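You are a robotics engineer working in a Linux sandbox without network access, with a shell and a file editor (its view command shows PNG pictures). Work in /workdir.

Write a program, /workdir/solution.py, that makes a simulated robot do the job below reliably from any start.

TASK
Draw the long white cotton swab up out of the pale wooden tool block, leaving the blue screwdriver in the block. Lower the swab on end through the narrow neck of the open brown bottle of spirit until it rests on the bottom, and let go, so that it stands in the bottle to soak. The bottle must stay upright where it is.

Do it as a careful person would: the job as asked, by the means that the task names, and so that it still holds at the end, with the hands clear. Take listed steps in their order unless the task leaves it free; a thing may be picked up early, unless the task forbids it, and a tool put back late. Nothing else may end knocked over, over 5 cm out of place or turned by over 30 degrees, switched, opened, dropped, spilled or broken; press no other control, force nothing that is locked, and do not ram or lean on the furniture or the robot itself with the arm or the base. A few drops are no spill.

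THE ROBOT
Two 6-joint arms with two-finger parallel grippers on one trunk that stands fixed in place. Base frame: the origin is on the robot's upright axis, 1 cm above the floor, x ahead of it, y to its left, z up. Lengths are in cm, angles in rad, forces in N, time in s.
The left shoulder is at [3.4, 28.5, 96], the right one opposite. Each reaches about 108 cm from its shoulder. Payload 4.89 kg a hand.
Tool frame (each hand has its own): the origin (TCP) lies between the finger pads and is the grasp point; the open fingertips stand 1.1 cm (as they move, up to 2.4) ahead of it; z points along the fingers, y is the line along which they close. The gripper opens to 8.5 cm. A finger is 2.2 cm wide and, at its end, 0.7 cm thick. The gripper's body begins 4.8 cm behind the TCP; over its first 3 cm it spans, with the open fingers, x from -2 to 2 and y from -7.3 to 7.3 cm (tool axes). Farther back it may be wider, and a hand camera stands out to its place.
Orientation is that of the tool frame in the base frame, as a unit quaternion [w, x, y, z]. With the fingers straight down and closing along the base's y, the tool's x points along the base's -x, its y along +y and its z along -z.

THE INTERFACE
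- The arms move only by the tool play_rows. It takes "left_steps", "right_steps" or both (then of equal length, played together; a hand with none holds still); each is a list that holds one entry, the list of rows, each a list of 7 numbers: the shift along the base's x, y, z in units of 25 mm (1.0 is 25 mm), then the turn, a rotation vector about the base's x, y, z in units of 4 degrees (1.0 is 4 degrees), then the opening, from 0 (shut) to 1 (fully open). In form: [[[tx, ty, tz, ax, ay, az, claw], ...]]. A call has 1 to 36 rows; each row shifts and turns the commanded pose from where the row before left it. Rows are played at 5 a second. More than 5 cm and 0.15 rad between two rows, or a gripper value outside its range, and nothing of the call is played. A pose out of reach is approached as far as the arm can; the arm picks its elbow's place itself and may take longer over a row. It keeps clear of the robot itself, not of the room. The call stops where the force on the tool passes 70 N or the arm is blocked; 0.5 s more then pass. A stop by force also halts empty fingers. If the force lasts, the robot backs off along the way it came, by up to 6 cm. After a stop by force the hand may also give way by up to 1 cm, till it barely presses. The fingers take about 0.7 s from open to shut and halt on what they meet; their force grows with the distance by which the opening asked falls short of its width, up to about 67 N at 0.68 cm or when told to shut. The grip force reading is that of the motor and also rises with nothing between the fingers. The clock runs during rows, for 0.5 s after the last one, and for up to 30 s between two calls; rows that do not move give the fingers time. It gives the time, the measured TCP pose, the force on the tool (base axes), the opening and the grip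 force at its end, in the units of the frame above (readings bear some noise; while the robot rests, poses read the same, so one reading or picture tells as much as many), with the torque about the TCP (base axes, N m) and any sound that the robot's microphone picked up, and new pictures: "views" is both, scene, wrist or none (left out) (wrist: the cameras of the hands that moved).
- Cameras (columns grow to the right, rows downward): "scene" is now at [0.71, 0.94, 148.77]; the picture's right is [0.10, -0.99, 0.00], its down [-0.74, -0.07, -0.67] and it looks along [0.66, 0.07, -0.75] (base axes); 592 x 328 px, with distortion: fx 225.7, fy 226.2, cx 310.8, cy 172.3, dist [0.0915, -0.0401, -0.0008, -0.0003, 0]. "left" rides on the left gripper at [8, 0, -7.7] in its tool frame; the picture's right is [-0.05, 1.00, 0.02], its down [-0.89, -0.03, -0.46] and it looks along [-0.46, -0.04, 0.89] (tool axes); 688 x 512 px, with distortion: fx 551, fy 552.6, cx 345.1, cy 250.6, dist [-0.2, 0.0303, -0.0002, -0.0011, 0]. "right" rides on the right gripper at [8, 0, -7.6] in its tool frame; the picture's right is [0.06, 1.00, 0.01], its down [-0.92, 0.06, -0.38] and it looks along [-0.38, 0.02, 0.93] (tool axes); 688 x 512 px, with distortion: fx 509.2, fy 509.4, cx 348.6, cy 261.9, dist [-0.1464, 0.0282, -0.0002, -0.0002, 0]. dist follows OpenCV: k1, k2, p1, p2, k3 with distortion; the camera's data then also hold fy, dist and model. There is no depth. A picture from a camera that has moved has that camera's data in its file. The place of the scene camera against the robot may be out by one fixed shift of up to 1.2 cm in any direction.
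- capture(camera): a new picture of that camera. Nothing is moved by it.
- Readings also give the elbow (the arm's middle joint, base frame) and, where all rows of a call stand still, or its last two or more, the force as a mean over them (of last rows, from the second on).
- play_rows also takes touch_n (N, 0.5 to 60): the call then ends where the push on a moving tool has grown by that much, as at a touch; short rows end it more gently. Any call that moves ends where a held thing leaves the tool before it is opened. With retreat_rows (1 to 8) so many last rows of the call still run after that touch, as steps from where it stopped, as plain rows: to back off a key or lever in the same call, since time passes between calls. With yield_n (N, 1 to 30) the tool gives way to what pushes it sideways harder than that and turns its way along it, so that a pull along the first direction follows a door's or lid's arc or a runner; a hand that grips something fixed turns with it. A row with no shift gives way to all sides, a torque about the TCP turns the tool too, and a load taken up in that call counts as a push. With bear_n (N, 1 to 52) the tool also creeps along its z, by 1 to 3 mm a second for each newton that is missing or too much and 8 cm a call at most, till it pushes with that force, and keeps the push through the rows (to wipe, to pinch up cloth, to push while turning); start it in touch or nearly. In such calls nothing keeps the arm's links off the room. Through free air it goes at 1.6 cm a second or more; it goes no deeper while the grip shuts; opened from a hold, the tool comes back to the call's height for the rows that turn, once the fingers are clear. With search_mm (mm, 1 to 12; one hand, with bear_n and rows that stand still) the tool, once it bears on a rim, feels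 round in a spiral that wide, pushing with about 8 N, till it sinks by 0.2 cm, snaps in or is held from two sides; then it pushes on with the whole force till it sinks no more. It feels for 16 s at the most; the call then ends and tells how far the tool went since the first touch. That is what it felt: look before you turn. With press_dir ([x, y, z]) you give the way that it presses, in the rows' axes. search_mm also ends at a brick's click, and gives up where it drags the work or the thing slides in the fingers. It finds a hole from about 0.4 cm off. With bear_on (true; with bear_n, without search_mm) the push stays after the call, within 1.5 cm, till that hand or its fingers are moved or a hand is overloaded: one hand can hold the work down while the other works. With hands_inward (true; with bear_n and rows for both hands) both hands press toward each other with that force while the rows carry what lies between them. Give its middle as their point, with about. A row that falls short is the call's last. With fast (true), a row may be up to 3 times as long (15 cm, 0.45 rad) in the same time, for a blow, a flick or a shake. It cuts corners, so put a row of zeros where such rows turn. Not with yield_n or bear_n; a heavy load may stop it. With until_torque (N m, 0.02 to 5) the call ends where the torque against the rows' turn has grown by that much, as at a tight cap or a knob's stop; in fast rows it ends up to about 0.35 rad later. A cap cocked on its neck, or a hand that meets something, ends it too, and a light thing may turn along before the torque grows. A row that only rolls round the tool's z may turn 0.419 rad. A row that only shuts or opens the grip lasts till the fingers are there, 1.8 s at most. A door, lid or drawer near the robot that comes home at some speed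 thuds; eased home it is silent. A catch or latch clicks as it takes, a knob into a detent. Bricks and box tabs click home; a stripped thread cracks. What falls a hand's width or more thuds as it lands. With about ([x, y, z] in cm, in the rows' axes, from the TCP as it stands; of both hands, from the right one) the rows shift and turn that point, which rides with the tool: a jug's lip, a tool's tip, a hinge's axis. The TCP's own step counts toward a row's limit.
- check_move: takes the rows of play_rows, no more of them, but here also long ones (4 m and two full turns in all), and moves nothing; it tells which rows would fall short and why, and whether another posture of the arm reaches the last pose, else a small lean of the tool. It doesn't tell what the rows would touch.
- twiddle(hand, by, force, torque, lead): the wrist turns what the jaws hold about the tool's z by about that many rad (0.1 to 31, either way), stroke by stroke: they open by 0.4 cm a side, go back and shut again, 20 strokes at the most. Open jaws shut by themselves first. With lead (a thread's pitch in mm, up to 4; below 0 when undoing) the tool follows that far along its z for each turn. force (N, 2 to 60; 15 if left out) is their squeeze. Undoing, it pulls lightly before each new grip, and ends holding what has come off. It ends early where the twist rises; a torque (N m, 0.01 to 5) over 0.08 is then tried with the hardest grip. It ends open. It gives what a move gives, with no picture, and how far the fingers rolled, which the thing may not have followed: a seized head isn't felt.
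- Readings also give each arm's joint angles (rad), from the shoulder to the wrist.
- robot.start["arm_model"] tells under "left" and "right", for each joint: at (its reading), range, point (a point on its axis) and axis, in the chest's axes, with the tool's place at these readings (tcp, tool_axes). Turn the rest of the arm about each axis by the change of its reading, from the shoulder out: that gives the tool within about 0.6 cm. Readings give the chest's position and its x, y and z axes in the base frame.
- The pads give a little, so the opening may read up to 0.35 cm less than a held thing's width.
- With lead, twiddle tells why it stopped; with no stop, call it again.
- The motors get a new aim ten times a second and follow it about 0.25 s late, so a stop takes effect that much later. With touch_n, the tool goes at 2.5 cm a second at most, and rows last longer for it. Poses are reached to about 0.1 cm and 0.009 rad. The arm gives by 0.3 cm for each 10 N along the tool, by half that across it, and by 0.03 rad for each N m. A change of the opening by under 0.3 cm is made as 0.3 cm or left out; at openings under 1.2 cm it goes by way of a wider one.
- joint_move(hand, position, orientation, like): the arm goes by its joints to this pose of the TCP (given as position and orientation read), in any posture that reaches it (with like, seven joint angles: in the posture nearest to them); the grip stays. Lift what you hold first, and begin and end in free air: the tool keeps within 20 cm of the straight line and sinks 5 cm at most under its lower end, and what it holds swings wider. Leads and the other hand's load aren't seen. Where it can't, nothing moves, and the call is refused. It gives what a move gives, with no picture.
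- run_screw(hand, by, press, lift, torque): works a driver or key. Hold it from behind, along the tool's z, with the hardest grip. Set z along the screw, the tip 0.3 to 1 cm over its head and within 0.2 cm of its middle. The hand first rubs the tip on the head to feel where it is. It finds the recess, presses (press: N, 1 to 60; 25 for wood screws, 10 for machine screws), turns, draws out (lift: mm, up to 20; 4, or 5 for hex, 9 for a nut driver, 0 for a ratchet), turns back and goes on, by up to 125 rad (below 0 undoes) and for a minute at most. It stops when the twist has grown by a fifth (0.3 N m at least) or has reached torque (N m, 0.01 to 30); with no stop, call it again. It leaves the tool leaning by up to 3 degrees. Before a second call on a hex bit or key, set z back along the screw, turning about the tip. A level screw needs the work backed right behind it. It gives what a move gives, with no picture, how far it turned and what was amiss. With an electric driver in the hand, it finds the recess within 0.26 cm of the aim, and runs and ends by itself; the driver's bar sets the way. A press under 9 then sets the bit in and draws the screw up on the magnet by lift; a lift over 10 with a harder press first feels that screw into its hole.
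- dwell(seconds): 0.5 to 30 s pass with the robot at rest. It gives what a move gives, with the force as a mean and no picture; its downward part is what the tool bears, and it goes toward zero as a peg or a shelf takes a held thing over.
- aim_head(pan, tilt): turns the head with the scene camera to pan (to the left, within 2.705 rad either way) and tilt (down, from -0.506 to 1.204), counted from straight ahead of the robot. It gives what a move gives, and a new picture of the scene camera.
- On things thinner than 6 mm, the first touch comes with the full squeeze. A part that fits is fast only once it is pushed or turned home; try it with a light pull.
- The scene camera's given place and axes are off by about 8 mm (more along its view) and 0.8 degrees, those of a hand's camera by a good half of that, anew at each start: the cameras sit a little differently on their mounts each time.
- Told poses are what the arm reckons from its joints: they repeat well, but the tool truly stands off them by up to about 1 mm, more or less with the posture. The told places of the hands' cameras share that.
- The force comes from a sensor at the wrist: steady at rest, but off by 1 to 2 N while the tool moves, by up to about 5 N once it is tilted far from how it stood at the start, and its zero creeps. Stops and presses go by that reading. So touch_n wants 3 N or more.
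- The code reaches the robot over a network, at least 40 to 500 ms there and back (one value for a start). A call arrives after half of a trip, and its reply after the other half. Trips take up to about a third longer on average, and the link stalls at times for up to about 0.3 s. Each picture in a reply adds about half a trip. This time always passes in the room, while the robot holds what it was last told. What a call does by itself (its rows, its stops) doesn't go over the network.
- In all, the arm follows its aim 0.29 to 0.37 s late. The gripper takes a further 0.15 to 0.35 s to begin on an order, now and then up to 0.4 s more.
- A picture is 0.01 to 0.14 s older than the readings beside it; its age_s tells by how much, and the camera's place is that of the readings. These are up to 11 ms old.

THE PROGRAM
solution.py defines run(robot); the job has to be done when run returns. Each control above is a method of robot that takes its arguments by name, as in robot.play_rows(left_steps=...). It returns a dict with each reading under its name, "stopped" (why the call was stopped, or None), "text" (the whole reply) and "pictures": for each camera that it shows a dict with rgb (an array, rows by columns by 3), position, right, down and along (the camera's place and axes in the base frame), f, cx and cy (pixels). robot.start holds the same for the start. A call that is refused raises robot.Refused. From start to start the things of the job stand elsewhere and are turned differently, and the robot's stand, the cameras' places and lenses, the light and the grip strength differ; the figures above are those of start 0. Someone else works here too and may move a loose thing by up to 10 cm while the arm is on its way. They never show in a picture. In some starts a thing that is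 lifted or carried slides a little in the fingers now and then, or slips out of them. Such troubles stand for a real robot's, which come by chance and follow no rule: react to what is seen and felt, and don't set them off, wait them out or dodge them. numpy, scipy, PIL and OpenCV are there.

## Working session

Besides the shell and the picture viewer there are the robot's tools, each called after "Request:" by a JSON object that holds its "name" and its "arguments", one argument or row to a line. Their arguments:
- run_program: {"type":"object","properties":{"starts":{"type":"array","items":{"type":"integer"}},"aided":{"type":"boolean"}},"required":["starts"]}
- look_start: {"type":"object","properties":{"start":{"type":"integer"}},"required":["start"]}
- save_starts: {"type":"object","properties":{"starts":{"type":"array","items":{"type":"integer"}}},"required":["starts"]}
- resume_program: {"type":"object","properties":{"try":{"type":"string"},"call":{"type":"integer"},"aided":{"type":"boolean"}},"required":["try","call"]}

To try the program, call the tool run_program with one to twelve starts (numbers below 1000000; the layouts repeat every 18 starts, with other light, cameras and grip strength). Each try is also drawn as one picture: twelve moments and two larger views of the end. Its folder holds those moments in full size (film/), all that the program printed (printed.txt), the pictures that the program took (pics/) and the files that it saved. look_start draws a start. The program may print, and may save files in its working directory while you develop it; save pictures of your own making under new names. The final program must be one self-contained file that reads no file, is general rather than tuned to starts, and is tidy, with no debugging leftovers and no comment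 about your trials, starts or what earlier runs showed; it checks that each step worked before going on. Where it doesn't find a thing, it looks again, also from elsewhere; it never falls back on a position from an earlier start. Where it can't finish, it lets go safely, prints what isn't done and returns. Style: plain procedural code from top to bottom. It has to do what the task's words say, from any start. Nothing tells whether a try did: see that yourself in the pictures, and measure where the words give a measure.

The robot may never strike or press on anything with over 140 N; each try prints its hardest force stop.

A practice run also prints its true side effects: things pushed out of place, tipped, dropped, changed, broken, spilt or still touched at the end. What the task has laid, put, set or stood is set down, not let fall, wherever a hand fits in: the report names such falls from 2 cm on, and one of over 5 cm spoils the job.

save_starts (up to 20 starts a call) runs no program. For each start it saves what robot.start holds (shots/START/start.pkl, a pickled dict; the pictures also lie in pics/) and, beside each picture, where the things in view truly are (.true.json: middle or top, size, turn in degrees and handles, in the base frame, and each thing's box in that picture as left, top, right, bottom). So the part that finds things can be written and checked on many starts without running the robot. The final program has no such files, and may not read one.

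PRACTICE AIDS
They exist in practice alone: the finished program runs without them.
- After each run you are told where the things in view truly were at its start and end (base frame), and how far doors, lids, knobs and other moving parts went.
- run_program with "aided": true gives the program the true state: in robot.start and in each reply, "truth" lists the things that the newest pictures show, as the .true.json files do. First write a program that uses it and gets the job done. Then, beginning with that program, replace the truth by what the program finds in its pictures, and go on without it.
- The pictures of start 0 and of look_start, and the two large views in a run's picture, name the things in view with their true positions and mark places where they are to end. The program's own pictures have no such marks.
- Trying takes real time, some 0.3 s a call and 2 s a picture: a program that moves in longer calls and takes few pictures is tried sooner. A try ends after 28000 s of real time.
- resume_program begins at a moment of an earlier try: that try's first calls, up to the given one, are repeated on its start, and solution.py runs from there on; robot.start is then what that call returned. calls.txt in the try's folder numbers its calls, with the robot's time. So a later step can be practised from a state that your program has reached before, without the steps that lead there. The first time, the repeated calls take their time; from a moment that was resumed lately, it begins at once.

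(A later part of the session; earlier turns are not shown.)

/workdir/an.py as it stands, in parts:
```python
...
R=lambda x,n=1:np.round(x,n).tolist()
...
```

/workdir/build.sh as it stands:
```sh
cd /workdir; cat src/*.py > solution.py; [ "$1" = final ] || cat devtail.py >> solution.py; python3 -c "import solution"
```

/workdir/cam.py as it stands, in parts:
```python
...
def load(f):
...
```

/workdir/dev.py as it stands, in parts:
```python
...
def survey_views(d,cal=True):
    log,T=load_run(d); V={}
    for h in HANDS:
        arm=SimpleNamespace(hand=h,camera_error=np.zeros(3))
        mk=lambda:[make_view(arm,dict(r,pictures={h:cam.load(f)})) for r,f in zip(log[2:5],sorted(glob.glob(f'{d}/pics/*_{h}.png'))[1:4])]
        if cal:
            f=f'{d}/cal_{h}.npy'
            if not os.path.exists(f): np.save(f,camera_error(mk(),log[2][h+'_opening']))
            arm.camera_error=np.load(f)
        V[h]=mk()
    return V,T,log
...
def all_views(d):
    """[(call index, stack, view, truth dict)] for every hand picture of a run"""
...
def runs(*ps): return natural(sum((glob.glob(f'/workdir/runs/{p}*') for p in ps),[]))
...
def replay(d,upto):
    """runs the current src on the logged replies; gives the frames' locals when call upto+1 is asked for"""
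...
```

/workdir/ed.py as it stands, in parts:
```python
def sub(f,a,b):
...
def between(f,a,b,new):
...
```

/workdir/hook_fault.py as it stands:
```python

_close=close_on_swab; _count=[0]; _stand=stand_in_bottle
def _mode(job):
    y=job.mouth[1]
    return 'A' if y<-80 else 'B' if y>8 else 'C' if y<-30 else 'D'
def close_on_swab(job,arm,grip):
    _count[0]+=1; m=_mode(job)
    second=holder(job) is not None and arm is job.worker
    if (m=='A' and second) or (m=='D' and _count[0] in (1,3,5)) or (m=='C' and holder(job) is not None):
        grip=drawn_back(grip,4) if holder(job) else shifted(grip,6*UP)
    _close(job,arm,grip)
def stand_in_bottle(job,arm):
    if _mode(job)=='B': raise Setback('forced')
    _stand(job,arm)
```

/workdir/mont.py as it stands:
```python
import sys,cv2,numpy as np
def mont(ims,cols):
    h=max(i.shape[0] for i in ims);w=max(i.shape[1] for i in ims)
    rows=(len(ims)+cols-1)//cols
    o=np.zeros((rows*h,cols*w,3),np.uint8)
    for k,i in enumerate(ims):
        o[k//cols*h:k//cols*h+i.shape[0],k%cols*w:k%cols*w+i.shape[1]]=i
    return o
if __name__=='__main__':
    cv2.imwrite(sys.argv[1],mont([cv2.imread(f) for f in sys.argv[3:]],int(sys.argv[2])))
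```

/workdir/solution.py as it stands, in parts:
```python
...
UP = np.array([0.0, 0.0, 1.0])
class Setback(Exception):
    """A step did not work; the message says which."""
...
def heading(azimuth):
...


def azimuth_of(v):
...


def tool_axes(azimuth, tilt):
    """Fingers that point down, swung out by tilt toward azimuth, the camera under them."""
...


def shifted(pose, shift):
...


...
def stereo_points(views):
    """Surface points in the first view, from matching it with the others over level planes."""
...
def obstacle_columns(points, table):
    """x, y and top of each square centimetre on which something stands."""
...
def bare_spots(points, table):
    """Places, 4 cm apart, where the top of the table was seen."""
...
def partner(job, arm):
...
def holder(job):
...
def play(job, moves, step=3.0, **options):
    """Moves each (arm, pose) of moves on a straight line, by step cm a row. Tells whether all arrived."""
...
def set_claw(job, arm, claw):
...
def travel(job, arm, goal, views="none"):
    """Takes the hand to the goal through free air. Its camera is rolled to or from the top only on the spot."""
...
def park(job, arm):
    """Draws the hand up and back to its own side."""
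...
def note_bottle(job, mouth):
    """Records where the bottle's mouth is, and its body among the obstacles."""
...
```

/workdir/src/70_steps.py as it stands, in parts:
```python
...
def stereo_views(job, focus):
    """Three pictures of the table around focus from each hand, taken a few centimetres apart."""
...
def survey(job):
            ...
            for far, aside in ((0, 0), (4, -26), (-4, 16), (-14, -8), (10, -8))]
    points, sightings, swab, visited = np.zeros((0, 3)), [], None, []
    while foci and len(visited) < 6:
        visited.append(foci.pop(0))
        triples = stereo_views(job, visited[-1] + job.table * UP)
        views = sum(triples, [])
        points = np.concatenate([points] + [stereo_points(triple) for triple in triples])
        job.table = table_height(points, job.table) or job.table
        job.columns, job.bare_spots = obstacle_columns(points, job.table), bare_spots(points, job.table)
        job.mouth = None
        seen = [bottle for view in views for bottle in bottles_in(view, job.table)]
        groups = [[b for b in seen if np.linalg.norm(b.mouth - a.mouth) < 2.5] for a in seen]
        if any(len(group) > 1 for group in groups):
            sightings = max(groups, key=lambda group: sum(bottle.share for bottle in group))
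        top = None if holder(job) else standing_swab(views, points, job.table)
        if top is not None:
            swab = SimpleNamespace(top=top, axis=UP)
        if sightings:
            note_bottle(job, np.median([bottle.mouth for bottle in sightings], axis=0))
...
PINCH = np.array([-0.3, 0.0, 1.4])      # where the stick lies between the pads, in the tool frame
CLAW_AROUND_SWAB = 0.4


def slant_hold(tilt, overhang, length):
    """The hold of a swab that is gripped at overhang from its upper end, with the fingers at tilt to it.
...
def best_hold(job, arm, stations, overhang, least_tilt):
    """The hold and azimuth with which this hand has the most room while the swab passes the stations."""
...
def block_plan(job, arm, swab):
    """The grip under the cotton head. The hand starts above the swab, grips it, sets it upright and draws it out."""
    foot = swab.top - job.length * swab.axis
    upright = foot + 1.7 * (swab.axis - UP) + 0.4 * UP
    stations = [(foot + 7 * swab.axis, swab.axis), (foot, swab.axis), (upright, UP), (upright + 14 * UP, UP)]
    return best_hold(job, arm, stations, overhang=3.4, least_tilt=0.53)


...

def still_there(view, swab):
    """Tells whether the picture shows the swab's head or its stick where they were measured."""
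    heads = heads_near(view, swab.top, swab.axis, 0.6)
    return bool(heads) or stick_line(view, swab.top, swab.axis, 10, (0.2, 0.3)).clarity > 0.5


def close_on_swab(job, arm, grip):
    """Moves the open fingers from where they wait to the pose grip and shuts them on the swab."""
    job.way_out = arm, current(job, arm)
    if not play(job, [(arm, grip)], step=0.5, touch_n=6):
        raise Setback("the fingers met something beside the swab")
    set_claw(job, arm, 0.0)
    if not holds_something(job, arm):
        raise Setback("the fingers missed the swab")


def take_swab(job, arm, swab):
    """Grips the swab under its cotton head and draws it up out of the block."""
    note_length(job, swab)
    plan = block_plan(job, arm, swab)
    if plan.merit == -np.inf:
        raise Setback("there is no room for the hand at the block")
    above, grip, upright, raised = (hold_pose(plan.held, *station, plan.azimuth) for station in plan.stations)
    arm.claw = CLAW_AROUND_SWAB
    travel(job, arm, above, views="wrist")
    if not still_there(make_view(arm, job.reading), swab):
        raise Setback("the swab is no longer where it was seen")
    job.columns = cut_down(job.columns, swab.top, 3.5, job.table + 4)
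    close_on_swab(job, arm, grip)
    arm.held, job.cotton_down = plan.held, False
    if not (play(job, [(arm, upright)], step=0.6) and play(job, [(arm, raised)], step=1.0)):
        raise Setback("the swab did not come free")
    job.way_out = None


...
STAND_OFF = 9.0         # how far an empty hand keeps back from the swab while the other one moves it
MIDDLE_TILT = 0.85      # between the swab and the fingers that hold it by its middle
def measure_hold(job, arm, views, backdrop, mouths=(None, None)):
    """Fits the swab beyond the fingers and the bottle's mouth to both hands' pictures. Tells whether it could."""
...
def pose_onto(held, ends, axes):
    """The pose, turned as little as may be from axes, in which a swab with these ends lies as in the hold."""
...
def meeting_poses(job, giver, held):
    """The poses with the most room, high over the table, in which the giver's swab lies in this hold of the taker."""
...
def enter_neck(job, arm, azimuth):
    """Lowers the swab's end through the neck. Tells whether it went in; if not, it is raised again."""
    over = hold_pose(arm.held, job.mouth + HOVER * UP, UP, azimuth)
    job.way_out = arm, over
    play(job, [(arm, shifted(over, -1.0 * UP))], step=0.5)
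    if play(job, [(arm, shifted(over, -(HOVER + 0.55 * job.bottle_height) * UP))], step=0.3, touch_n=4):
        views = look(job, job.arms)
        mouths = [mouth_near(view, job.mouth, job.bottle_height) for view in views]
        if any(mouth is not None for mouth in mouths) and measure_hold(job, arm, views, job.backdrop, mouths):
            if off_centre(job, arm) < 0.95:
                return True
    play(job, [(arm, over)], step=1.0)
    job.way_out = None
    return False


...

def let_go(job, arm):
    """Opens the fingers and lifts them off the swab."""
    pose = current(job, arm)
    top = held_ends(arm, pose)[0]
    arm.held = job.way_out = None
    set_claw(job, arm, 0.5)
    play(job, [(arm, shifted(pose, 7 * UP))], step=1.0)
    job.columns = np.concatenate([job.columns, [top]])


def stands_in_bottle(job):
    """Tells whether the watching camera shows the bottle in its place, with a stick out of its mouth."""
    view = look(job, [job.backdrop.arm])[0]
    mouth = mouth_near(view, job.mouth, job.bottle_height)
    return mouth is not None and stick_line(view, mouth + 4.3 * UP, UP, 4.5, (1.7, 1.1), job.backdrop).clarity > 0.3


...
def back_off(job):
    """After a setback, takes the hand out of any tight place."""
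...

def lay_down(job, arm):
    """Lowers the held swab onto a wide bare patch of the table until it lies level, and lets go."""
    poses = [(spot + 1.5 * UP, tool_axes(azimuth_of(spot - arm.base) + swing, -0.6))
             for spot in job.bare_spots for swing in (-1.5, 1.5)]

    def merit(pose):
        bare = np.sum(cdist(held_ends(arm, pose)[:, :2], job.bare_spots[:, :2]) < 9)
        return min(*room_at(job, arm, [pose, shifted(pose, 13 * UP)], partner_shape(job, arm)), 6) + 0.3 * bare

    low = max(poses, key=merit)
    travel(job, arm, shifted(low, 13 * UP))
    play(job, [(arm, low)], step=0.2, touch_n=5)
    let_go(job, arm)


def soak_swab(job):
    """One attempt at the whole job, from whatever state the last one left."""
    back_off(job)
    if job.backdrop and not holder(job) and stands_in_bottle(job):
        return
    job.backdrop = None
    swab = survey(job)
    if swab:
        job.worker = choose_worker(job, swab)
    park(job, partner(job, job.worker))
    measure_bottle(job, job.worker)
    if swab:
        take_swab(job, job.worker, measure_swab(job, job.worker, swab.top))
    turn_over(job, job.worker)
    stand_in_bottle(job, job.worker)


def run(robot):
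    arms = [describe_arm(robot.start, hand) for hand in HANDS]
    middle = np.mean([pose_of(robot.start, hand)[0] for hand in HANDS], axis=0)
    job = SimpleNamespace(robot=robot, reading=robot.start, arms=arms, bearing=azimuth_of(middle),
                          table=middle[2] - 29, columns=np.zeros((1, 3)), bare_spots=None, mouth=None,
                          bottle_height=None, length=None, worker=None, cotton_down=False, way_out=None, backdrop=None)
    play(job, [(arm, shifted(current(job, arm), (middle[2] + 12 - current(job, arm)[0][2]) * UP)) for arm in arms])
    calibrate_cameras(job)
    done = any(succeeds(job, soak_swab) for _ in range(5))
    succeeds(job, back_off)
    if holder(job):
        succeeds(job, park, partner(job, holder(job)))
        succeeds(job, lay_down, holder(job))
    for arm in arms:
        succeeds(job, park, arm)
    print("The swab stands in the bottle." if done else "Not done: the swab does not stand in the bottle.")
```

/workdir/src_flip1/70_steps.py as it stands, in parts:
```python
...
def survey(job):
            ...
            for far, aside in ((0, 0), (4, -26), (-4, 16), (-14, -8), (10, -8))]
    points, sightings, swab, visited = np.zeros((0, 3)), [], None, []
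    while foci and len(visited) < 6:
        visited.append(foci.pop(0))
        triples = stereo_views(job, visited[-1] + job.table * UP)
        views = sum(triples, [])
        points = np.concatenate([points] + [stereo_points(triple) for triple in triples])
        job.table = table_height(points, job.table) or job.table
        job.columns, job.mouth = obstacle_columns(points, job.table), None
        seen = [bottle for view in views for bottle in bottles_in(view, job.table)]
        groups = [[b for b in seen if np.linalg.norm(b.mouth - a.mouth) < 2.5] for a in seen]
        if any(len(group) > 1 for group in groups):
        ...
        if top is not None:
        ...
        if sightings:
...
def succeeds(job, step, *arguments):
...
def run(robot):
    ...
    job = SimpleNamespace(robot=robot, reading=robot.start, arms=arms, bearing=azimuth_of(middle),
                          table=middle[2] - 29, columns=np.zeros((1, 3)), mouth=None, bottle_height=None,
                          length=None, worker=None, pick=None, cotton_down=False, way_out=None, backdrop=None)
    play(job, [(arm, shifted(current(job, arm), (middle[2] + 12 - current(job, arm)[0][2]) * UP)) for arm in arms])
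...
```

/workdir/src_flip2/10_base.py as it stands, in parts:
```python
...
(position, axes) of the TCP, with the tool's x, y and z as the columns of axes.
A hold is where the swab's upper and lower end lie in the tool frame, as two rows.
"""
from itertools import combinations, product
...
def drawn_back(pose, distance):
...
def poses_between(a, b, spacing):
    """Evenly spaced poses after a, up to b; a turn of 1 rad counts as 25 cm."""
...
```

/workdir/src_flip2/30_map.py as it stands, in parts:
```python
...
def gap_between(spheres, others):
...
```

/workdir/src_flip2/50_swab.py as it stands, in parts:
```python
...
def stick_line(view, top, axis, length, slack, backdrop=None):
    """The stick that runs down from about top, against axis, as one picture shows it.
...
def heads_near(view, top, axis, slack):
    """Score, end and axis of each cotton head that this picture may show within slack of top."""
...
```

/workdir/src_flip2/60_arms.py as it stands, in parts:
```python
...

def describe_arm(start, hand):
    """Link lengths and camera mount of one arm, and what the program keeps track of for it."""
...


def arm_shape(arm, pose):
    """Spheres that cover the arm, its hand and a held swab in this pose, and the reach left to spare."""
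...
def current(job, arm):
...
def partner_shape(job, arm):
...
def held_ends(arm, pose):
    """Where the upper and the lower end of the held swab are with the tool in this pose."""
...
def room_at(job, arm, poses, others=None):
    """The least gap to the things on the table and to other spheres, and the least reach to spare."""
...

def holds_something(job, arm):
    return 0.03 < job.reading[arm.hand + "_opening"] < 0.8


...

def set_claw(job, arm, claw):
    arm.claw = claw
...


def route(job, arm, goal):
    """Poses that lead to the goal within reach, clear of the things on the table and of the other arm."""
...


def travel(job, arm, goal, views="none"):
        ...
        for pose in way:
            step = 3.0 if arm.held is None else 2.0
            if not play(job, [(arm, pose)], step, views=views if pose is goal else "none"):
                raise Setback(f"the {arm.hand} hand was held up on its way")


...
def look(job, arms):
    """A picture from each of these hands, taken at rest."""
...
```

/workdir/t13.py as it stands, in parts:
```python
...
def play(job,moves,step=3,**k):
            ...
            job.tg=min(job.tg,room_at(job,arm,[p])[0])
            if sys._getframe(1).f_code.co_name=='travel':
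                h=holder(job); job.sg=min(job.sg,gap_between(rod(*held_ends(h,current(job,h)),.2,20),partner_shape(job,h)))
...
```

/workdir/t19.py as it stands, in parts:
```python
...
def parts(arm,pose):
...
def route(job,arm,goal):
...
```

```bash
cd /workdir && cat > t21.py <<'E'
from dev import *
G=run.__globals__
class Stop(BaseException): pass
def ld(job,arm):
    job.robot=None; job.backdrop=None; job.reading={k:v for k,v in job.reading.items() if k!='pictures'}
    pickle.dump((job,arm),open('tmp/ld_%s.pkl'%sys.argv[1][-3:],'wb')); raise Stop
G['lay_down']=ld
exec(open('hook_fault.py').read(),G)
try: replay('runs/'+sys.argv[1],999)
except Stop: print('saved')
E
python3 t21.py 026_start152 | tail -1; cat > t22.py <<'E'
import sys; sys.argv=sys.argv[:1]
from dev import *
exec(open('t19.py').read().split('from t13 import *')[1].split("_r=G")[0])
G=run.__globals__
job,arm=pickle.load(open('tmp/ld_152.pkl','rb'))
def tr(job,arm,goal):
    o=partner_shape(job,arm); print(len(job.bare_spots),route(job,arm,goal) is not None)
    for p in [current(job,arm)]+poses_between(current(job,arm),goal,7): print('   ',np.round(p[0]),np.round(p[1][:,2],2),np.round(p[1][:,0],2),parts(arm,p),np.round(room_at(job,arm,[p],o),1))
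    raise SystemExit
G['travel']=tr
lay_down(job,arm)
E
python3 t22.py
```

```text
Setback: the fingers missed the swab.
289 False
    [ 67. -17. 122.] [ 0.12 -0.94 -0.32] [-0.65 -0.32  0.69] [ 13.8  41.7  43.8  49.2  16.4 141.8] [36.3 13.8]
    [ 65. -23. 120.] [ 0.24 -0.92 -0.32] [-0.54 -0.4   0.74] [14.1 41.4 43.2 39.8 36.6 87.7] [30.6 14.1]
    [ 63. -28. 118.] [ 0.36 -0.87 -0.32] [-0.41 -0.46  0.79] [13.4 42.1 44.1 29.8 64.6 54. ] [25.3 13.4]
    [ 61. -34. 116.] [ 0.47 -0.81 -0.34] [-0.27 -0.5   0.82] [11.4 44.1 46.4 19.7 97.9 30.7] [20.5 11.4]
    [ 59. -40. 113.] [ 0.57 -0.74 -0.37] [-0.12 -0.52  0.85] [  8.2  47.3  50.2  10.2 132.5  13.6] [14.7  8.2]
    [ 57. -46. 111.] [ 0.65 -0.64 -0.41] [ 0.03 -0.51  0.86] [  3.8  51.7  55.3   1.7 119.9   1.5] [9.5 1.5]
    [ 55. -52. 109.] [ 0.71 -0.54 -0.45] [ 0.18 -0.47  0.86] [-1.5 57.  61.4 -5.6 91.9 -5.2] [-inf -5.6]
    [ 53. -57. 107.] [ 0.75 -0.43 -0.5 ] [ 0.32 -0.42  0.85] [ -7.4  62.9  68.3 -11.7  70.   -4.5] [ -inf -11.7]
    [ 51. -63. 105.] [ 0.77 -0.32 -0.55] [ 0.45 -0.34  0.82] [-13.7  69.2  75.7 -16.6  54.4   6.9] [ -inf -16.6]
    [ 48. -69. 103.] [ 0.77 -0.21 -0.61] [ 0.56 -0.25  0.79] [-20.4  75.9  83.5 -20.4  45.1  32.1] [ -inf -20.4]
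    [ 46. -75. 101.] [ 0.74 -0.1  -0.67] [ 0.65 -0.13  0.74] [-27.4  82.9  91.5 -23.3  41.4  71.2] [ -inf -27.4]
    [ 44. -80.  98.] [ 0.69  0.01 -0.72] [ 0.72 -0.01  0.69] [-34.8  90.4  99.5 -25.5  42.8 119. ] [ -inf -34.8]
    [ 42. -86.  96.] [ 0.62  0.1  -0.78] [0.77 0.12 0.63] [-42.5  98.  107.3 -27.2  48.5 167.6] [ -inf -42.5]
    [ 40. -92.  94.] [ 0.54  0.18 -0.83] [0.78 0.26 0.56] [-50.1 105.6 114.9 -28.3  58.  211.5] [ -inf -50.1]Traceback (most recent call last):
  File "/workdir/src/10_base.py", line 28, in succeeds
    step(job, *arguments)
    ~~~~^^^^^^^^^^^^^^^^^
  File "/workdir/t21.py", line 6, in ld
    pickle.dump((job,arm),open('tmp/ld_%s.pkl'%sys.argv[1][-3:],'wb')); raise Stop
                                                                        ^^^^^^^^^^
Stop

During handling of the above exception, another exception occurred:

Traceback (most recent call last):
  File "/workdir/t21.py", line 9, in <module>
    try: replay('runs/'+sys.argv[1],999)
         ~~~~~~^^^^^^^^^^^^^^^^^^^^^^^^^
  File "/workdir/dev.py", line 62, in replay
    try: run(Fake())
         ~~~^^^^^^^^
  File "/workdir/src/70_steps.py", line 490, in run
    succeeds(job, lay_down, holder(job))
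    ~~~~~~~~^^^^^^^^^^^^^^^^^^^^^^^^^^^^
  File "/workdir/src/10_base.py", line 29, in succeeds
    except (Setback, job.robot.Refused) as setback:
                     ^^^^^^^^^^^^^^^^^
AttributeError: 'NoneType' object has no attribute 'Refused'
```

```bash
cd /workdir && python3 - <<'E'
from ed import *
between('70_steps.py','def lay_down','def soak_swab','''def lay_down(job, arm):
    """Looks for a wide bare patch of the table nearby, lowers the held swab until it lies there, and lets go."""
    triples = stereo_views(job, 80 * heading(job.bearing / 3) + job.table * UP)
    points = np.concatenate([stereo_points(triple) for triple in triples])
    job.columns = np.concatenate([job.columns, obstacle_columns(points, job.table)])
    park(job, partner(job, arm))
    spots, options = bare_spots(points, job.table), []
    for spot, swing in product(spots, (-1.5, 1.5)):
        low = spot + 1.5 * UP, tool_axes(azimuth_of(spot - arm.base) + swing, -0.6)
        room = min(*room_at(job, arm, [low, shifted(low, 13 * UP)], partner_shape(job, arm)), 6)
        if room > 1:
            options.append((room + 0.3 * np.sum(cdist([spot + 6 * low[1][:, 2]], spots) < 14), low))
    if not options:
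        raise Setback("there is no free place to lay the swab down")
    low = max(options, key=lambda option: option[0])[1]
    travel(job, arm, shifted(low, 13 * UP))
    play(job, [(arm, low)], step=0.2, touch_n=5)
    let_go(job, arm)


''')
sub('70_steps.py','''        succeeds(job, park, partner(job, holder(job)))
''','')
sub('70_steps.py','''        job.columns, job.bare_spots = obstacle_columns(points, job.table), bare_spots(points, job.table)
        job.mouth = None
''','''        job.columns, job.mouth = obstacle_columns(points, job.table), None
''')
sub('70_steps.py',''' bare_spots=None, mouth=None,
                          bottle_height=None, length''',''' mouth=None, bottle_height=None,
                          length''')
between('70_steps.py','def let_go','def stands_in_bottle','''def let_go(job, arm):
    """Opens the fingers and lifts them off the swab."""
    pose = current(job, arm)
    arm.held = job.way_out = None
    set_claw(job, arm, 0.5)
    play(job, [(arm, shifted(pose, 7 * UP))], step=1.0)
    job.columns = np.concatenate([job.columns, [pose[0] + pose[1] @ PINCH + UP]])


''')
E
sh build.sh; cat hook_fault.py >> solution.py
```

```text
(no output)
```

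Request:
{"name": "run_program", "arguments": {
  "starts": [152,143],
  "aided": true
}}

```text
start 152: the program ran to its end; ended at 511 s after 141 calls; force stops 0; side effects: none; picture: runs/027_start152/film.png
truly, at the start (base frame, cm): spirit bottle top [65.8, -94.0, 80.0], turned 132.0 degrees; book middle [53.4, -60.3, 89.9], turned -4.0 degrees
truly, at the end (base frame, cm): cotton swab middle [53.3, -19.2, 79.8], turned -57.0 degrees; spirit bottle top [65.8, -94.0, 80.0], turned 132.0 degrees; book middle [53.4, -60.3, 89.9], turned -4.0 degrees
truly, parts that move: chrome diamond lighter snuffer lid turns from 0 (shut) to 95 (open) degrees: -0 at the start, -0 to -0 on the way, -0 at the end
Setback: the fingers missed the swab.
Setback: the fingers missed the swab.
Setback: the fingers missed the swab.
Setback: the fingers missed the swab.
Setback: the fingers missed the swab.
Not done: the swab does not stand in the bottle.

start 143: the program ran to its end; ended at 298 s after 91 calls; force stops 0; side effects: none; picture: runs/027_start143/film.png
truly, at the start (base frame, cm): cotton swab middle [92.6, 23.8, 77.9], turned 126.0 degrees; spirit bottle top [98.4, 12.1, 70.8], turned 13.0 degrees; yellow polishing cloth middle [67.2, 54.3, 70.5], its own corners [[54.6, 52.7, 70.5], [68.4, 41.9, 70.5], [79.3, 55.7, 70.5], [65.5, 66.5, 70.5]], 100% lying open; book middle [68.3, 25.4, 80.8], turned -83.0 degrees; felt polishing block middle [83.7, 54.8, 71.7], turned -44.0 degrees; fuel can spout middle [78.0, 76.9, 81.2], turned to -0.0 degrees (shut 0.0, open 90.0); lighter fuel can middle [77.5, 76.7, 76.0], turned 21.0 degrees; polish tin lid middle [88.0, 61.0, 72.0], turned -49.0 degrees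; metal polish tin middle [88.0, 61.0, 71.3], turned -49.0 degrees; filling cradle middle [92.2, 51.2, 71.6], turned -19.0 degrees; brass barley lighter middle [86.5, 74.5, 74.7], turned -44.0 degrees; ribbed steel lighter middle [90.8, 71.7, 74.7], turned -32.0 degrees; toothbrush middle [90.4, 33.9, 71.2], turned 52.0 degrees; magnifying glass middle [92.3, 64.5, 121.1], turned -26.0 degrees; felt display plinth middle [93.4, 69.7, 71.1], turned -36.0 degrees; pen pot middle [84.8, 77.7, 124.9], turned -38.0 degrees
truly, at the end (base frame, cm): cotton swab middle [67.7, 41.5, 70.7], turned -178.0 degrees; spirit bottle top [98.4, 12.1, 70.8], turned 13.0 degrees; book middle [68.3, 25.4, 80.8], turned -83.0 degrees
truly, parts that move: fuel can spout turns from 0 (shut) to 90 (open) degrees: -0 at the start, -0 to -0 on the way, -0 at the end; brass barley lighter snuffer lid turns from 0 (shut) to 95 (open) degrees: -0 at the start, -0 to -0 on the way, -0 at the end; ribbed steel lighter snuffer lid turns from 0 (shut) to 95 (open) degrees: -0 at the start, -0 to -0 on the way, -0 at the end; black enamel lighter snuffer lid turns from 0 (shut) to 95 (open) degrees: -0 at the start, -0 to -0 on the way, -0 at the end
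Setback: forced.
Setback: forced.
Setback: forced.
Setback: forced.
Setback: forced.
Not done: the swab does not stand in the bottle.
```

```bash
cd /workdir && cat > hook_moved.py <<'E'

_take=take_swab; _once=[0]
def take_swab(job,arm,swab):
    if not _once[0]:
        _once[0]=1; y=job.mouth[1]
        job.ms,ss=((-5,6),(0,0)) if y<-30 else ((1.0,1.1),(-1.0,0.7)) if y>8 else ((2,-2.3),(-3,-4)) if y>0 else ((0.5,-0.6),(0.3,-0.4))
        swab=SimpleNamespace(top=swab.top+[*ss,0],axis=swab.axis)
    _take(job,arm,swab)
    note_bottle(job,job.mouth+[*job.ms,0])
E
sh build.sh; cat hook_moved.py >> solution.py
```

```text
(no output)
```

Request:
{"name": "run_program", "arguments": {
  "starts": [149,143,150,144],
  "aided": true
}}

```text
start 149: the program ran to its end; ended at 203 s after 66 calls; force stops 0; side effects: none; picture: runs/028_start149/film.png
truly, at the start (base frame, cm): cotton swab middle [94.8, -1.2, 81.4], turned 120.0 degrees; spirit bottle top [92.5, -35.0, 74.0], turned -100.0 degrees; spirit bottle middle [92.5, -35.0, 79.7], turned -100.0 degrees; yellow polishing cloth middle [75.5, 35.6, 73.7], its own corners [[62.4, 37.0, 73.7], [73.6, 22.8, 73.7], [87.9, 34.0, 73.7], [76.7, 48.2, 73.7]], 100% lying open
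truly, at the end (base frame, cm): cotton swab middle [93.0, -35.1, 81.3], turned 90.0 degrees; spirit bottle top [92.5, -35.0, 74.0], turned -100.0 degrees
truly, parts that move: black enamel lighter snuffer lid turns from 0 (shut) to 95 (open) degrees: -0 at the start, -0 to -0 on the way, -0 at the end
The swab stands in the bottle.

start 143: the program ran to its end; ended at 252 s after 85 calls; force stops 0; side effects: none; picture: runs/028_start143/film.png
truly, at the start (base frame, cm): cotton swab middle [92.6, 23.8, 77.9], turned 126.0 degrees; spirit bottle top [98.4, 12.1, 70.8], turned 13.0 degrees; yellow polishing cloth middle [67.2, 54.3, 70.5], its own corners [[54.6, 52.7, 70.5], [68.4, 41.9, 70.5], [79.3, 55.7, 70.5], [65.5, 66.5, 70.5]], 100% lying open; book middle [68.3, 25.4, 80.8], turned -83.0 degrees; felt polishing block middle [83.7, 54.8, 71.7], turned -44.0 degrees; fuel can spout middle [78.0, 76.9, 81.2], turned to -0.0 degrees (shut 0.0, open 90.0); lighter fuel can middle [77.5, 76.7, 76.0], turned 21.0 degrees; polish tin lid middle [88.0, 61.0, 72.0], turned -49.0 degrees; metal polish tin middle [88.0, 61.0, 71.3], turned -49.0 degrees; filling cradle middle [92.2, 51.2, 71.6], turned -19.0 degrees; brass barley lighter middle [86.5, 74.5, 74.7], turned -44.0 degrees; ribbed steel lighter middle [90.8, 71.7, 74.7], turned -32.0 degrees; toothbrush middle [90.4, 33.9, 71.2], turned 52.0 degrees; magnifying glass middle [92.3, 64.5, 121.1], turned -26.0 degrees; felt display plinth middle [93.4, 69.7, 71.1], turned -36.0 degrees; pen pot middle [84.8, 77.7, 124.9], turned -38.0 degrees
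truly, at the end (base frame, cm): cotton swab middle [98.7, 11.7, 77.8], turned -14.0 degrees; spirit bottle top [98.4, 12.1, 70.8], turned 13.0 degrees; book middle [68.3, 25.4, 80.8], turned -83.0 degrees
truly, parts that move: fuel can spout turns from 0 (shut) to 90 (open) degrees: -0 at the start, -0 to -0 on the way, -0 at the end; brass barley lighter snuffer lid turns from 0 (shut) to 95 (open) degrees: -0 at the start, -0 to -0 on the way, -0 at the end; chrome diamond lighter snuffer lid turns from 0 (shut) to 95 (open) degrees: -0 at the start, -0 to -0 on the way, -0 at the end; chrome diamond lighter roller turns from 0 (shut) to 360 (open) degrees: 0 at the start, 0 to 0 on the way, 0 at the end
Setback: the fingers missed the swab.
The swab stands in the bottle.

start 150: the program ran to its end; ended at 250 s after 84 calls; force stops 0; side effects: none; picture: runs/028_start150/film.png
truly, at the start (base frame, cm): cotton swab middle [88.6, 22.6, 87.2], turned 126.0 degrees; spirit bottle top [84.7, 1.7, 79.2], turned 119.0 degrees; book middle [67.5, 20.1, 88.9], turned 156.0 degrees; yellow polishing cloth middle [60.2, 56.5, 78.8], its own corners [[46.0, 55.1, 78.9], [61.1, 42.6, 78.8], [73.8, 57.7, 78.9], [58.6, 70.2, 78.9]], 100% lying open; spirit bottle middle [84.7, 1.7, 85.4], turned 119.0 degrees; toothbrush middle [83.7, 36.2, 79.7], turned 41.0 degrees; felt polishing block middle [80.0, 55.4, 80.2], turned -31.0 degrees
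truly, at the end (base frame, cm): cotton swab middle [84.5, 1.9, 87.0], turned -7.0 degrees; spirit bottle top [84.7, 1.7, 79.2], turned 119.0 degrees; book middle [67.5, 20.1, 88.9], turned 156.0 degrees
Setback: the fingers missed the swab.
The swab stands in the bottle.

start 144: the program ran to its end; ended at 178 s after 63 calls; force stops 0; side effects: none; picture: runs/028_start144/film.png
truly, at the start (base frame, cm): cotton swab middle [90.5, 4.5, 85.4], turned 126.0 degrees; spirit bottle top [84.0, -14.1, 77.5], turned -106.0 degrees; book middle [70.2, 2.6, 88.5], turned -143.0 degrees; yellow polishing cloth middle [66.9, 43.0, 77.2], its own corners [[52.9, 43.4, 77.2], [66.1, 29.3, 77.2], [80.3, 42.5, 77.2], [67.1, 56.6, 77.2]], 100% lying open; toothbrush middle [86.5, 13.9, 78.0], turned 60.0 degrees; spirit bottle middle [84.0, -14.1, 83.6], turned -106.0 degrees; felt polishing block middle [85.8, 40.2, 78.3], turned -48.0 degrees; filling cradle middle [93.6, 33.9, 78.5], turned -84.0 degrees; small screwdriver middle [98.1, 11.0, 83.9], turned -34.0 degrees; wooden tool block middle [94.1, 8.1, 79.2], turned -54.0 degrees; polish tin lid middle [89.6, 46.9, 78.9], turned -33.0 degrees
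truly, at the end (base frame, cm): cotton swab middle [84.5, -14.2, 85.2], turned 175.0 degrees; spirit bottle top [84.0, -14.1, 77.5], turned -106.0 degrees; book middle [70.2, 2.6, 88.5], turned -143.0 degrees
The swab stands in the bottle.
```

```bash
cd /workdir && cat > t23.py <<'E'
# still_there at the true place and at shifted ones
from dev import *
from multiprocessing import Pool
def one(d):
    L=pickle.load(open(d+'/log.pkl','rb'))
    sw=[e[1] for r in L for e in r.get('ev',[]) if e[0]=='measure_swab'][0]
    v=[v for v in all_views(d) if 'take_swab' in v.stack][0].get()
    def sc(top):
        h=heads_near(v,top,sw['axis'],0.6)
        return max([x[0] for x in h],default=0),stick_line(v,top,sw['axis'],10,(0.2,0.3)).clarity
    rng=np.random.default_rng(0)
    F=[sc(sw['top']+rng.uniform(1.5,6)*heading(rng.uniform(0,6.28))) for _ in range(20)]
    return d[-12:],sc(sw['top']),F
res=Pool(2).map(one,runs('024','025'))
print(sorted([R(r[1],2) for r in res]))
F=np.array(sum((r[2] for r in res),[]))
print('false: head',(F[:,0]>0).mean(),'stick>.5',(F[:,1]>.5).mean(),'stick>.7',(F[:,1]>.7).mean(),np.sort(F[:,0])[-8:].round(2))
E
python3 t23.py; for n in 143 150; do grep -B4 'close_on_swab !!' runs/028_start$n/notes.txt | cut -c1-200; done
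```

```text
[[0.6, 0.71], [0.73, 0.77], [0.77, 0.62], [0.88, 0.87], [0.92, 0.68], [0.94, 0.84], [0.95, 0.75], [0.96, 0.76], [0.96, 0.89], [0.98, 0.78], [0.99, 0.61], [0.99, 0.79], [0.99, 0.81], [0.99, 0.97], [0.99, 0.99], [1.0, 0.75], [1.0, 0.89], [1.0, 0.96], [1.0, 0.97], [1.0, 0.97], [1.0, 0.99], [1.0, 0.99], [1.0, 0.99], [1.0, 1.0]]
false: head 0.0875 stick>.5 0.041666666666666664 stick>.7 0.022916666666666665 [0.82 0.88 0.93 0.95 0.96 0.99 0.99 1.  ]
[14] top_near -> [92.95, 23.06, 85.19] 
[14] swab_between -> {top=[93.09, 23.04, 85.01] axis=[0.08, -0.11, 0.99]} 
[14] measure_swab -> {top=[93.09, 23.04, 85.01] axis=[0.08, -0.11, 0.99]} 
[15] heads_near -> ((0.86, [92.57, 23.62, 85.43], [0.08, -0.11, 0.99])) 
[17] close_on_swab !! the fingers missed the swab
[13] top_near -> [88.49, 21.79, 95.33] 
[13] swab_between -> {top=[89.13, 21.63, 94.86] axis=[0.08, -0.11, 0.99]} 
[13] measure_swab -> {top=[89.13, 21.63, 94.86] axis=[0.08, -0.11, 0.99]} 
[14] heads_near -> ((0.70, [85.93, 18.18, 95.14], [0.08, -0.11, 0.99])) 
[16] close_on_swab !! the fingers missed the swab
```

```bash
cd /workdir && python3 - <<'E'
from ed import *
between('70_steps.py','def still_there','def close_on_swab','''def still_there(view, swab):
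    """Tells whether the picture shows the swab where it was measured; with its head in sight, a faint stick will do."""
    needed = 0.25 if heads_near(view, swab.top, swab.axis, 0.6) else 0.5
    return stick_line(view, swab.top, swab.axis, 10, (0.2, 0.3)).clarity > needed


''')
sub('60_arms.py','''def holds_something(job, arm):
    return 0.03 < job.reading[arm.hand + "_opening"] < 0.8''','''def holds_swab(job, arm):
    """Tells whether the fingers have stopped on something as thin as the swab."""
    return 0.03 < job.reading[arm.hand + "_opening"] < 0.6''')
sub('60_arms.py','not holds_something(','not holds_swab(')
sub('70_steps.py','not holds_something(','not holds_swab(')
sub('10_base.py','''A hold is where the swab's upper and lower end lie in the tool frame, as two rows.
''','''A hold is where the swab's two ends lie in the tool frame, as two rows: first the
end behind the fingertips (its top), then the one that points away from the hand.
''')
sub('70_steps.py','''    stations = [(foot + 7 * swab.axis, swab.axis), (foot, swab.axis), (upright, UP), (upright + 14 * UP, UP)]
    return best_hold(job, arm, stations, overhang=3.4, least_tilt=0.53)''','''    stations = [(foot + 7 * swab.axis, swab.axis), (foot, swab.axis), (upright, UP), (upright + 14 * UP, UP)]
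    return best_hold(job, arm, stations, overhang=3.4, least_tilt=0.53)''')
E
sh build.sh final; awk 'length>120{print FILENAME": "FNR": "length}' solution.py; python3 -m pyflakes solution.py 2>&1 | head; python3 - <<'E'
import ast,re
s=open('/workdir/solution.py').read(); t=ast.parse(s)
names=[n.name for n in t.body if isinstance(n,(ast.FunctionDef,ast.ClassDef))]+[x.id for n in t.body if isinstance(n,ast.Assign) for x in n.targets]
print([n for n in names if len(re.findall(r'\b'+n+r'\b',s))<2])
for f in ast.walk(t):
    if isinstance(f,ast.FunctionDef):
        st={n.id for n in ast.walk(f) if isinstance(n,ast.Name) and isinstance(n.ctx,ast.Store)}|{a.arg for a in f.args.args}
        ld={n.id for n in ast.walk(f) if isinstance(n,ast.Name) and isinstance(n.ctx,ast.Load)}
        if st-ld-{'_'}: print(f.name,st-ld)
E
wc -l solution.py; sed -n '/^# -* turning it over/,/^def measure_hold/p;/^def pose_onto/,/^# -* standing/p;/^# -* the job/,$p' solution.py
```

```text
python3.13: No module named pyflakes
['run']
stereo_points {'score'}
1269 solution.py
# ---------------------------------------------------------------- turning it over

STAND_OFF = 9.0         # how far an empty hand keeps back from the swab while the other one moves it
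MIDDLE_TILT = 0.85      # between the swab and the fingers that hold it by its middle


def measure_hold(job, arm, views, backdrop, mouths=(None, None)):
def pose_onto(held, ends, axes):
    """The pose, turned as little as may be from axes, in which a swab with these ends lies as in the hold."""
    axes = turn_between(axes @ unit(held[0] - held[1]), unit(ends[0] - ends[1])) @ axes
    return ends[1] - axes @ held[1], axes


def meeting_poses(job, giver, held):
    """The poses with the most room, high over the table, in which the giver's swab lies in this hold of the taker."""
    arms = giver, partner(job, giver)
    options = []
    for spin in (-2.25, 2.25):
        pair = [hold_pose(each, -job.length / 2 * UP, UP, azimuth) for each, azimuth in ((giver.held, 0), (held, spin))]
        giving, taking = (axes[:, 2] for _, axes in pair)
        ahead, left = unit(giving + taking), unit(taking - giving) * np.sign(giver.base[1])
        for part, pitch, distance, aside in product((0.4, 0.8), (0, 0.3, 0.6), (56, 63, 70), (-10, 0, 10)):
            facing = turn(part * job.bearing * UP)
            middle = facing @ [distance, aside, job.table + 41]
            frame = facing @ turn([0, pitch, 0]) @ np.array([ahead, left, np.cross(ahead, left)])
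            poses = [(middle + frame @ position, frame @ axes) for position, axes in pair]
            gap, spare = np.min([room_at(job, arm, [pose, drawn_back(pose, STAND_OFF)])
                                 for arm, pose in zip(arms, poses)], axis=0)
            effort = sum(axes[2, 0] for _, axes in poses) + 0.03 * np.linalg.norm(middle - job.mouth)
            options.append((min(gap, 6) + 0.5 * min(spare, 8) - effort, poses))
    return max(options, key=lambda option: option[0])[1]


def pass_swab(job, giver, held):
    """The giver holds the swab out, and the other hand looks at it and takes it with this hold."""
    taker = partner(job, giver)
    taker.claw = CLAW_AROUND_SWAB
    offer, grip = meeting_poses(job, giver, held)
    waits = [(giver, drawn_back(offer, STAND_OFF)), (taker, drawn_back(grip, STAND_OFF))]
    gaps = [gap_between(arm_shape(arm, pose)[0], partner_shape(job, arm)) for arm, pose in waits]
    for index in np.argsort(gaps)[::-1]:
        travel(job, *waits[index])
    backdrop = look(job, [taker])[0]
    play(job, [(giver, offer)], step=1.5)
    measure_hold(job, giver, look(job, job.arms), backdrop)
    ends = held_ends(giver, current(job, giver))
    grip = pose_onto(held, ends, grip[1])
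    play(job, [(taker, drawn_back(grip, 5))], step=1.5)
    close_on_swab(job, taker, grip)
    giver.held, taker.held, job.way_out = None, (ends - grip[0]) @ grip[1], None
    set_claw(job, giver, CLAW_AROUND_SWAB)
    play(job, [(giver, drawn_back(current(job, giver), STAND_OFF))], step=1.5)


def turn_over(job, arm):
    """The other hand takes the swab by its middle, turns its bare end to this hand and gives it back."""
    helper = partner(job, arm)
    if arm.held is not None and not job.cotton_down:
        pass_swab(job, arm, slant_hold(MIDDLE_TILT, job.length / 2 + 1.8, job.length))
    if helper.held is not None:
        pass_swab(job, helper, bottle_plan(job, arm).held[::-1])
        arm.held, job.cotton_down = arm.held[::-1], True
        park(job, helper)


# ---------------------------------------------------------------- standing it in the bottle
# ---------------------------------------------------------------- the job

def back_off(job):
    """After a setback, takes the hand out of any tight place."""
    if job.way_out is not None:
        arm, pose = job.way_out
        job.way_out = None
        if arm.held is None:
            set_claw(job, arm, CLAW_AROUND_SWAB)
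        play(job, [(arm, pose)], step=1.0)


def lay_down(job, arm):
    """Looks for a wide bare patch of the table nearby, lowers the held swab until it lies there, and lets go."""
    triples = stereo_views(job, 80 * heading(job.bearing / 3) + job.table * UP)
    points = np.concatenate([stereo_points(triple) for triple in triples])
    job.columns = np.concatenate([job.columns, obstacle_columns(points, job.table)])
    park(job, partner(job, arm))
    spots, options = bare_spots(points, job.table), []
    for spot, swing in product(spots, (-1.5, 1.5)):
        low = spot + 1.5 * UP, tool_axes(azimuth_of(spot - arm.base) + swing, -0.6)
        room = min(*room_at(job, arm, [low, shifted(low, 13 * UP)], partner_shape(job, arm)), 6)
        if room > 1:
            options.append((room + 0.3 * np.sum(cdist([spot + 6 * low[1][:, 2]], spots) < 14), low))
    if not options:
        raise Setback("there is no free place to lay the swab down")
    low = max(options, key=lambda option: option[0])[1]
    travel(job, arm, shifted(low, 13 * UP))
    play(job, [(arm, low)], step=0.2, touch_n=5)
    let_go(job, arm)


def soak_swab(job):
    """One attempt at the whole job, from whatever state the last one left."""
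    back_off(job)
    if job.backdrop and not holder(job) and stands_in_bottle(job):
        return
    job.backdrop = None
    swab = survey(job)
    if swab:
        job.worker = choose_worker(job, swab)
    park(job, partner(job, job.worker))
    measure_bottle(job, job.worker)
    if swab:
        take_swab(job, job.worker, measure_swab(job, job.worker, swab.top))
    turn_over(job, job.worker)
    stand_in_bottle(job, job.worker)


def run(robot):
    arms = [describe_arm(robot.start, hand) for hand in HANDS]
    middle = np.mean([pose_of(robot.start, hand)[0] for hand in HANDS], axis=0)
    job = SimpleNamespace(robot=robot, reading=robot.start, arms=arms, bearing=azimuth_of(middle),
                          table=middle[2] - 29, columns=np.zeros((1, 3)), mouth=None, bottle_height=None,
                          length=None, worker=None, cotton_down=False, way_out=None, backdrop=None)
    play(job, [(arm, shifted(current(job, arm), (middle[2] + 12 - current(job, arm)[0][2]) * UP)) for arm in arms])
    calibrate_cameras(job)
    done = any(succeeds(job, soak_swab) for _ in range(5))
    succeeds(job, back_off)
    if holder(job):
        succeeds(job, lay_down, holder(job))
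    for arm in arms:
        succeeds(job, park, arm)
    print("The swab stands in the bottle." if done else "Not done: the swab does not stand in the bottle.")
```

```bash
cd /workdir && python3 - <<'E'
from ed import *
sub('60_arms.py','''def set_claw(''','''def move(job, arm, pose, step=1.5, **options):
    """Moves one hand on a straight line and checks that it arrived."""
    if not play(job, [(arm, pose)], step, **options):
        raise Setback(f"the {arm.hand} hand was held up on its way")


def set_claw(''')
sub('60_arms.py','''            step = 3.0 if arm.held is None else 2.0
            if not play(job, [(arm, pose)], step, views=views if pose is goal else "none"):
                raise Setback(f"the {arm.hand} hand was held up on its way")
''','''            move(job, arm, pose, 3.0 if arm.held is None else 2.0, views=views if pose is goal else "none")
''')
sub('70_steps.py','''    if not play(job, [(arm, grip)], step=0.5, touch_n=6):
        raise Setback("the fingers met something beside the swab")
''','''    move(job, arm, grip, step=0.5, touch_n=6)
''')
sub('70_steps.py','''    if not (play(job, [(arm, upright)], step=0.6) and play(job, [(arm, raised)], step=1.0)):
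        raise Setback("the swab did not come free")
''','''    move(job, arm, upright, step=0.6)
    move(job, arm, raised, step=1.0)
''')
between('70_steps.py','def pass_swab','def turn_over','''def show_swab(job, giver, offer, wait):
    """Holds the swab out to the other hand's camera, which looks from up to three places around the pose wait."""
    taker = partner(job, giver)
    for aside in (0, 2.5, -2.5):
        places = [(giver, drawn_back(offer, STAND_OFF)), (taker, shifted(wait, aside * wait[1][:, 1]))]
        gaps = [gap_between(arm_shape(arm, pose)[0], partner_shape(job, arm)) for arm, pose in places]
        for index in np.argsort(gaps)[::-1]:
            travel(job, *places[index])
        backdrop = look(job, [taker])[0]
        move(job, giver, offer)
        if measure_hold(job, giver, look(job, job.arms), backdrop):
            break


def pass_swab(job, giver, held):
    """The other hand takes the swab with this hold; the giver lets go only once that grip is felt."""
    taker = partner(job, giver)
    taker.claw = CLAW_AROUND_SWAB
    offer, grip = meeting_poses(job, giver, held)
    show_swab(job, giver, offer, drawn_back(grip, STAND_OFF))
    ends = held_ends(giver, current(job, giver))
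    grip = pose_onto(held, ends, grip[1])
    move(job, taker, drawn_back(grip, 5))
    close_on_swab(job, taker, grip)
    giver.held, taker.held, job.way_out = None, held, None
    set_claw(job, giver, CLAW_AROUND_SWAB)
    move(job, giver, drawn_back(current(job, giver), STAND_OFF))


''')
sub('70_steps.py','''    play(job, [(arm, shifted(pose, 7 * UP))], step=1.0)
    job.columns = np.concatenate([job.columns, [pose[0] + pose[1] @ PINCH + UP]])
''','''    job.columns = np.concatenate([job.columns, [pose[0] + pose[1] @ PINCH + UP]])
    move(job, arm, shifted(pose, 7 * UP), step=1.0)
''')
sub('70_steps.py','''    play(job, [(arm, shifted(over, -1.0 * UP))], step=0.5)''','''    move(job, arm, shifted(over, -1.0 * UP), step=0.5)''')
sub('70_steps.py','''    play(job, [(arm, over)], step=1.0)''','''    move(job, arm, over, step=1.0)''')
sub('70_steps.py','''        play(job, [(arm, pose)], step=1.0)''','''        move(job, arm, pose, step=1.0)''')
E
sed -n '/^def turn_over/,/^# -/p' src/70_steps.py
```

```text
def turn_over(job, arm):
    """The other hand takes the swab by its middle, turns its bare end to this hand and gives it back."""
    helper = partner(job, arm)
    if arm.held is not None and not job.cotton_down:
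        pass_swab(job, arm, slant_hold(MIDDLE_TILT, job.length / 2 + 1.8, job.length))
    if helper.held is not None:
        pass_swab(job, helper, bottle_plan(job, arm).held[::-1])
        arm.held, job.cotton_down = arm.held[::-1], True
        park(job, helper)


# ---------------------------------------------------------------- standing it in the bottle
```

```bash
cd /workdir && python3 - <<'E'
from ed import *
between('70_steps.py','def back_off','def lay_down','')
sub('60_arms.py','''def route(''','''def back_off(job):
    """Takes a hand that is in a tight place out of it, opening its fingers unless they are to keep the swab."""
    if job.way_out is not None:
        arm, pose = job.way_out
        job.way_out = None
        if arm.held is None:
            set_claw(job, arm, CLAW_AROUND_SWAB)
        move(job, arm, pose, step=1.0)


def route(''')
sub('70_steps.py','''CLAW_AROUND_SWAB = 0.4
''','')
sub('60_arms.py','''def describe_arm(''','''CLAW_AROUND_SWAB = 0.4


def describe_arm(''')
sub('70_steps.py','''    giver.held, taker.held, job.way_out = None, held, None
    set_claw(job, giver, CLAW_AROUND_SWAB)
    move(job, giver, drawn_back(current(job, giver), STAND_OFF))
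''','''    giver.held, taker.held = None, held
    job.way_out = giver, drawn_back(current(job, giver), STAND_OFF)
''')
sub('70_steps.py','''"""The other hand takes the swab with this hold; the giver lets go only once that grip is felt."""''','''"""The other hand takes the swab with this hold. Once that grip is felt, the giver is free to back off."""''')
sub('70_steps.py','''slant_hold(MIDDLE_TILT, job.length / 2 + 1.8, job.length))
''','''slant_hold(tilt=0.85, overhang=job.length / 2 + 1.8, length=job.length))
        back_off(job)
''')
sub('70_steps.py','''MIDDLE_TILT = 0.85      # between the swab and the fingers that hold it by its middle
''','')
sub('70_steps.py','''        park(job, helper)
''','''        back_off(job)
        park(job, helper)
''')
sub('70_steps.py','''    move(job, arm, over, step=1.0)
    job.way_out = None
''','''    back_off(job)
''')
sub('70_steps.py','''    return max(options, key=lambda option: option[0])[1]


def show''','''    return max(options, key=lambda option: option[0])[1]


def show''')
E
sed -i 's/holds_something/holds_swab/' t13.py; sed -i "s/sys._getframe(1).f_code.co_name=='travel'/sys._getframe(2).f_code.co_name=='travel'/" t13.py; sh build.sh && python3 t13.py all | awk '{print $4}' | sort | uniq -c; awk 'length>120{print FILENAME": "FNR": "length}' src/*.py; cp -r src src_flip3
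```

```text
     41 ok
```

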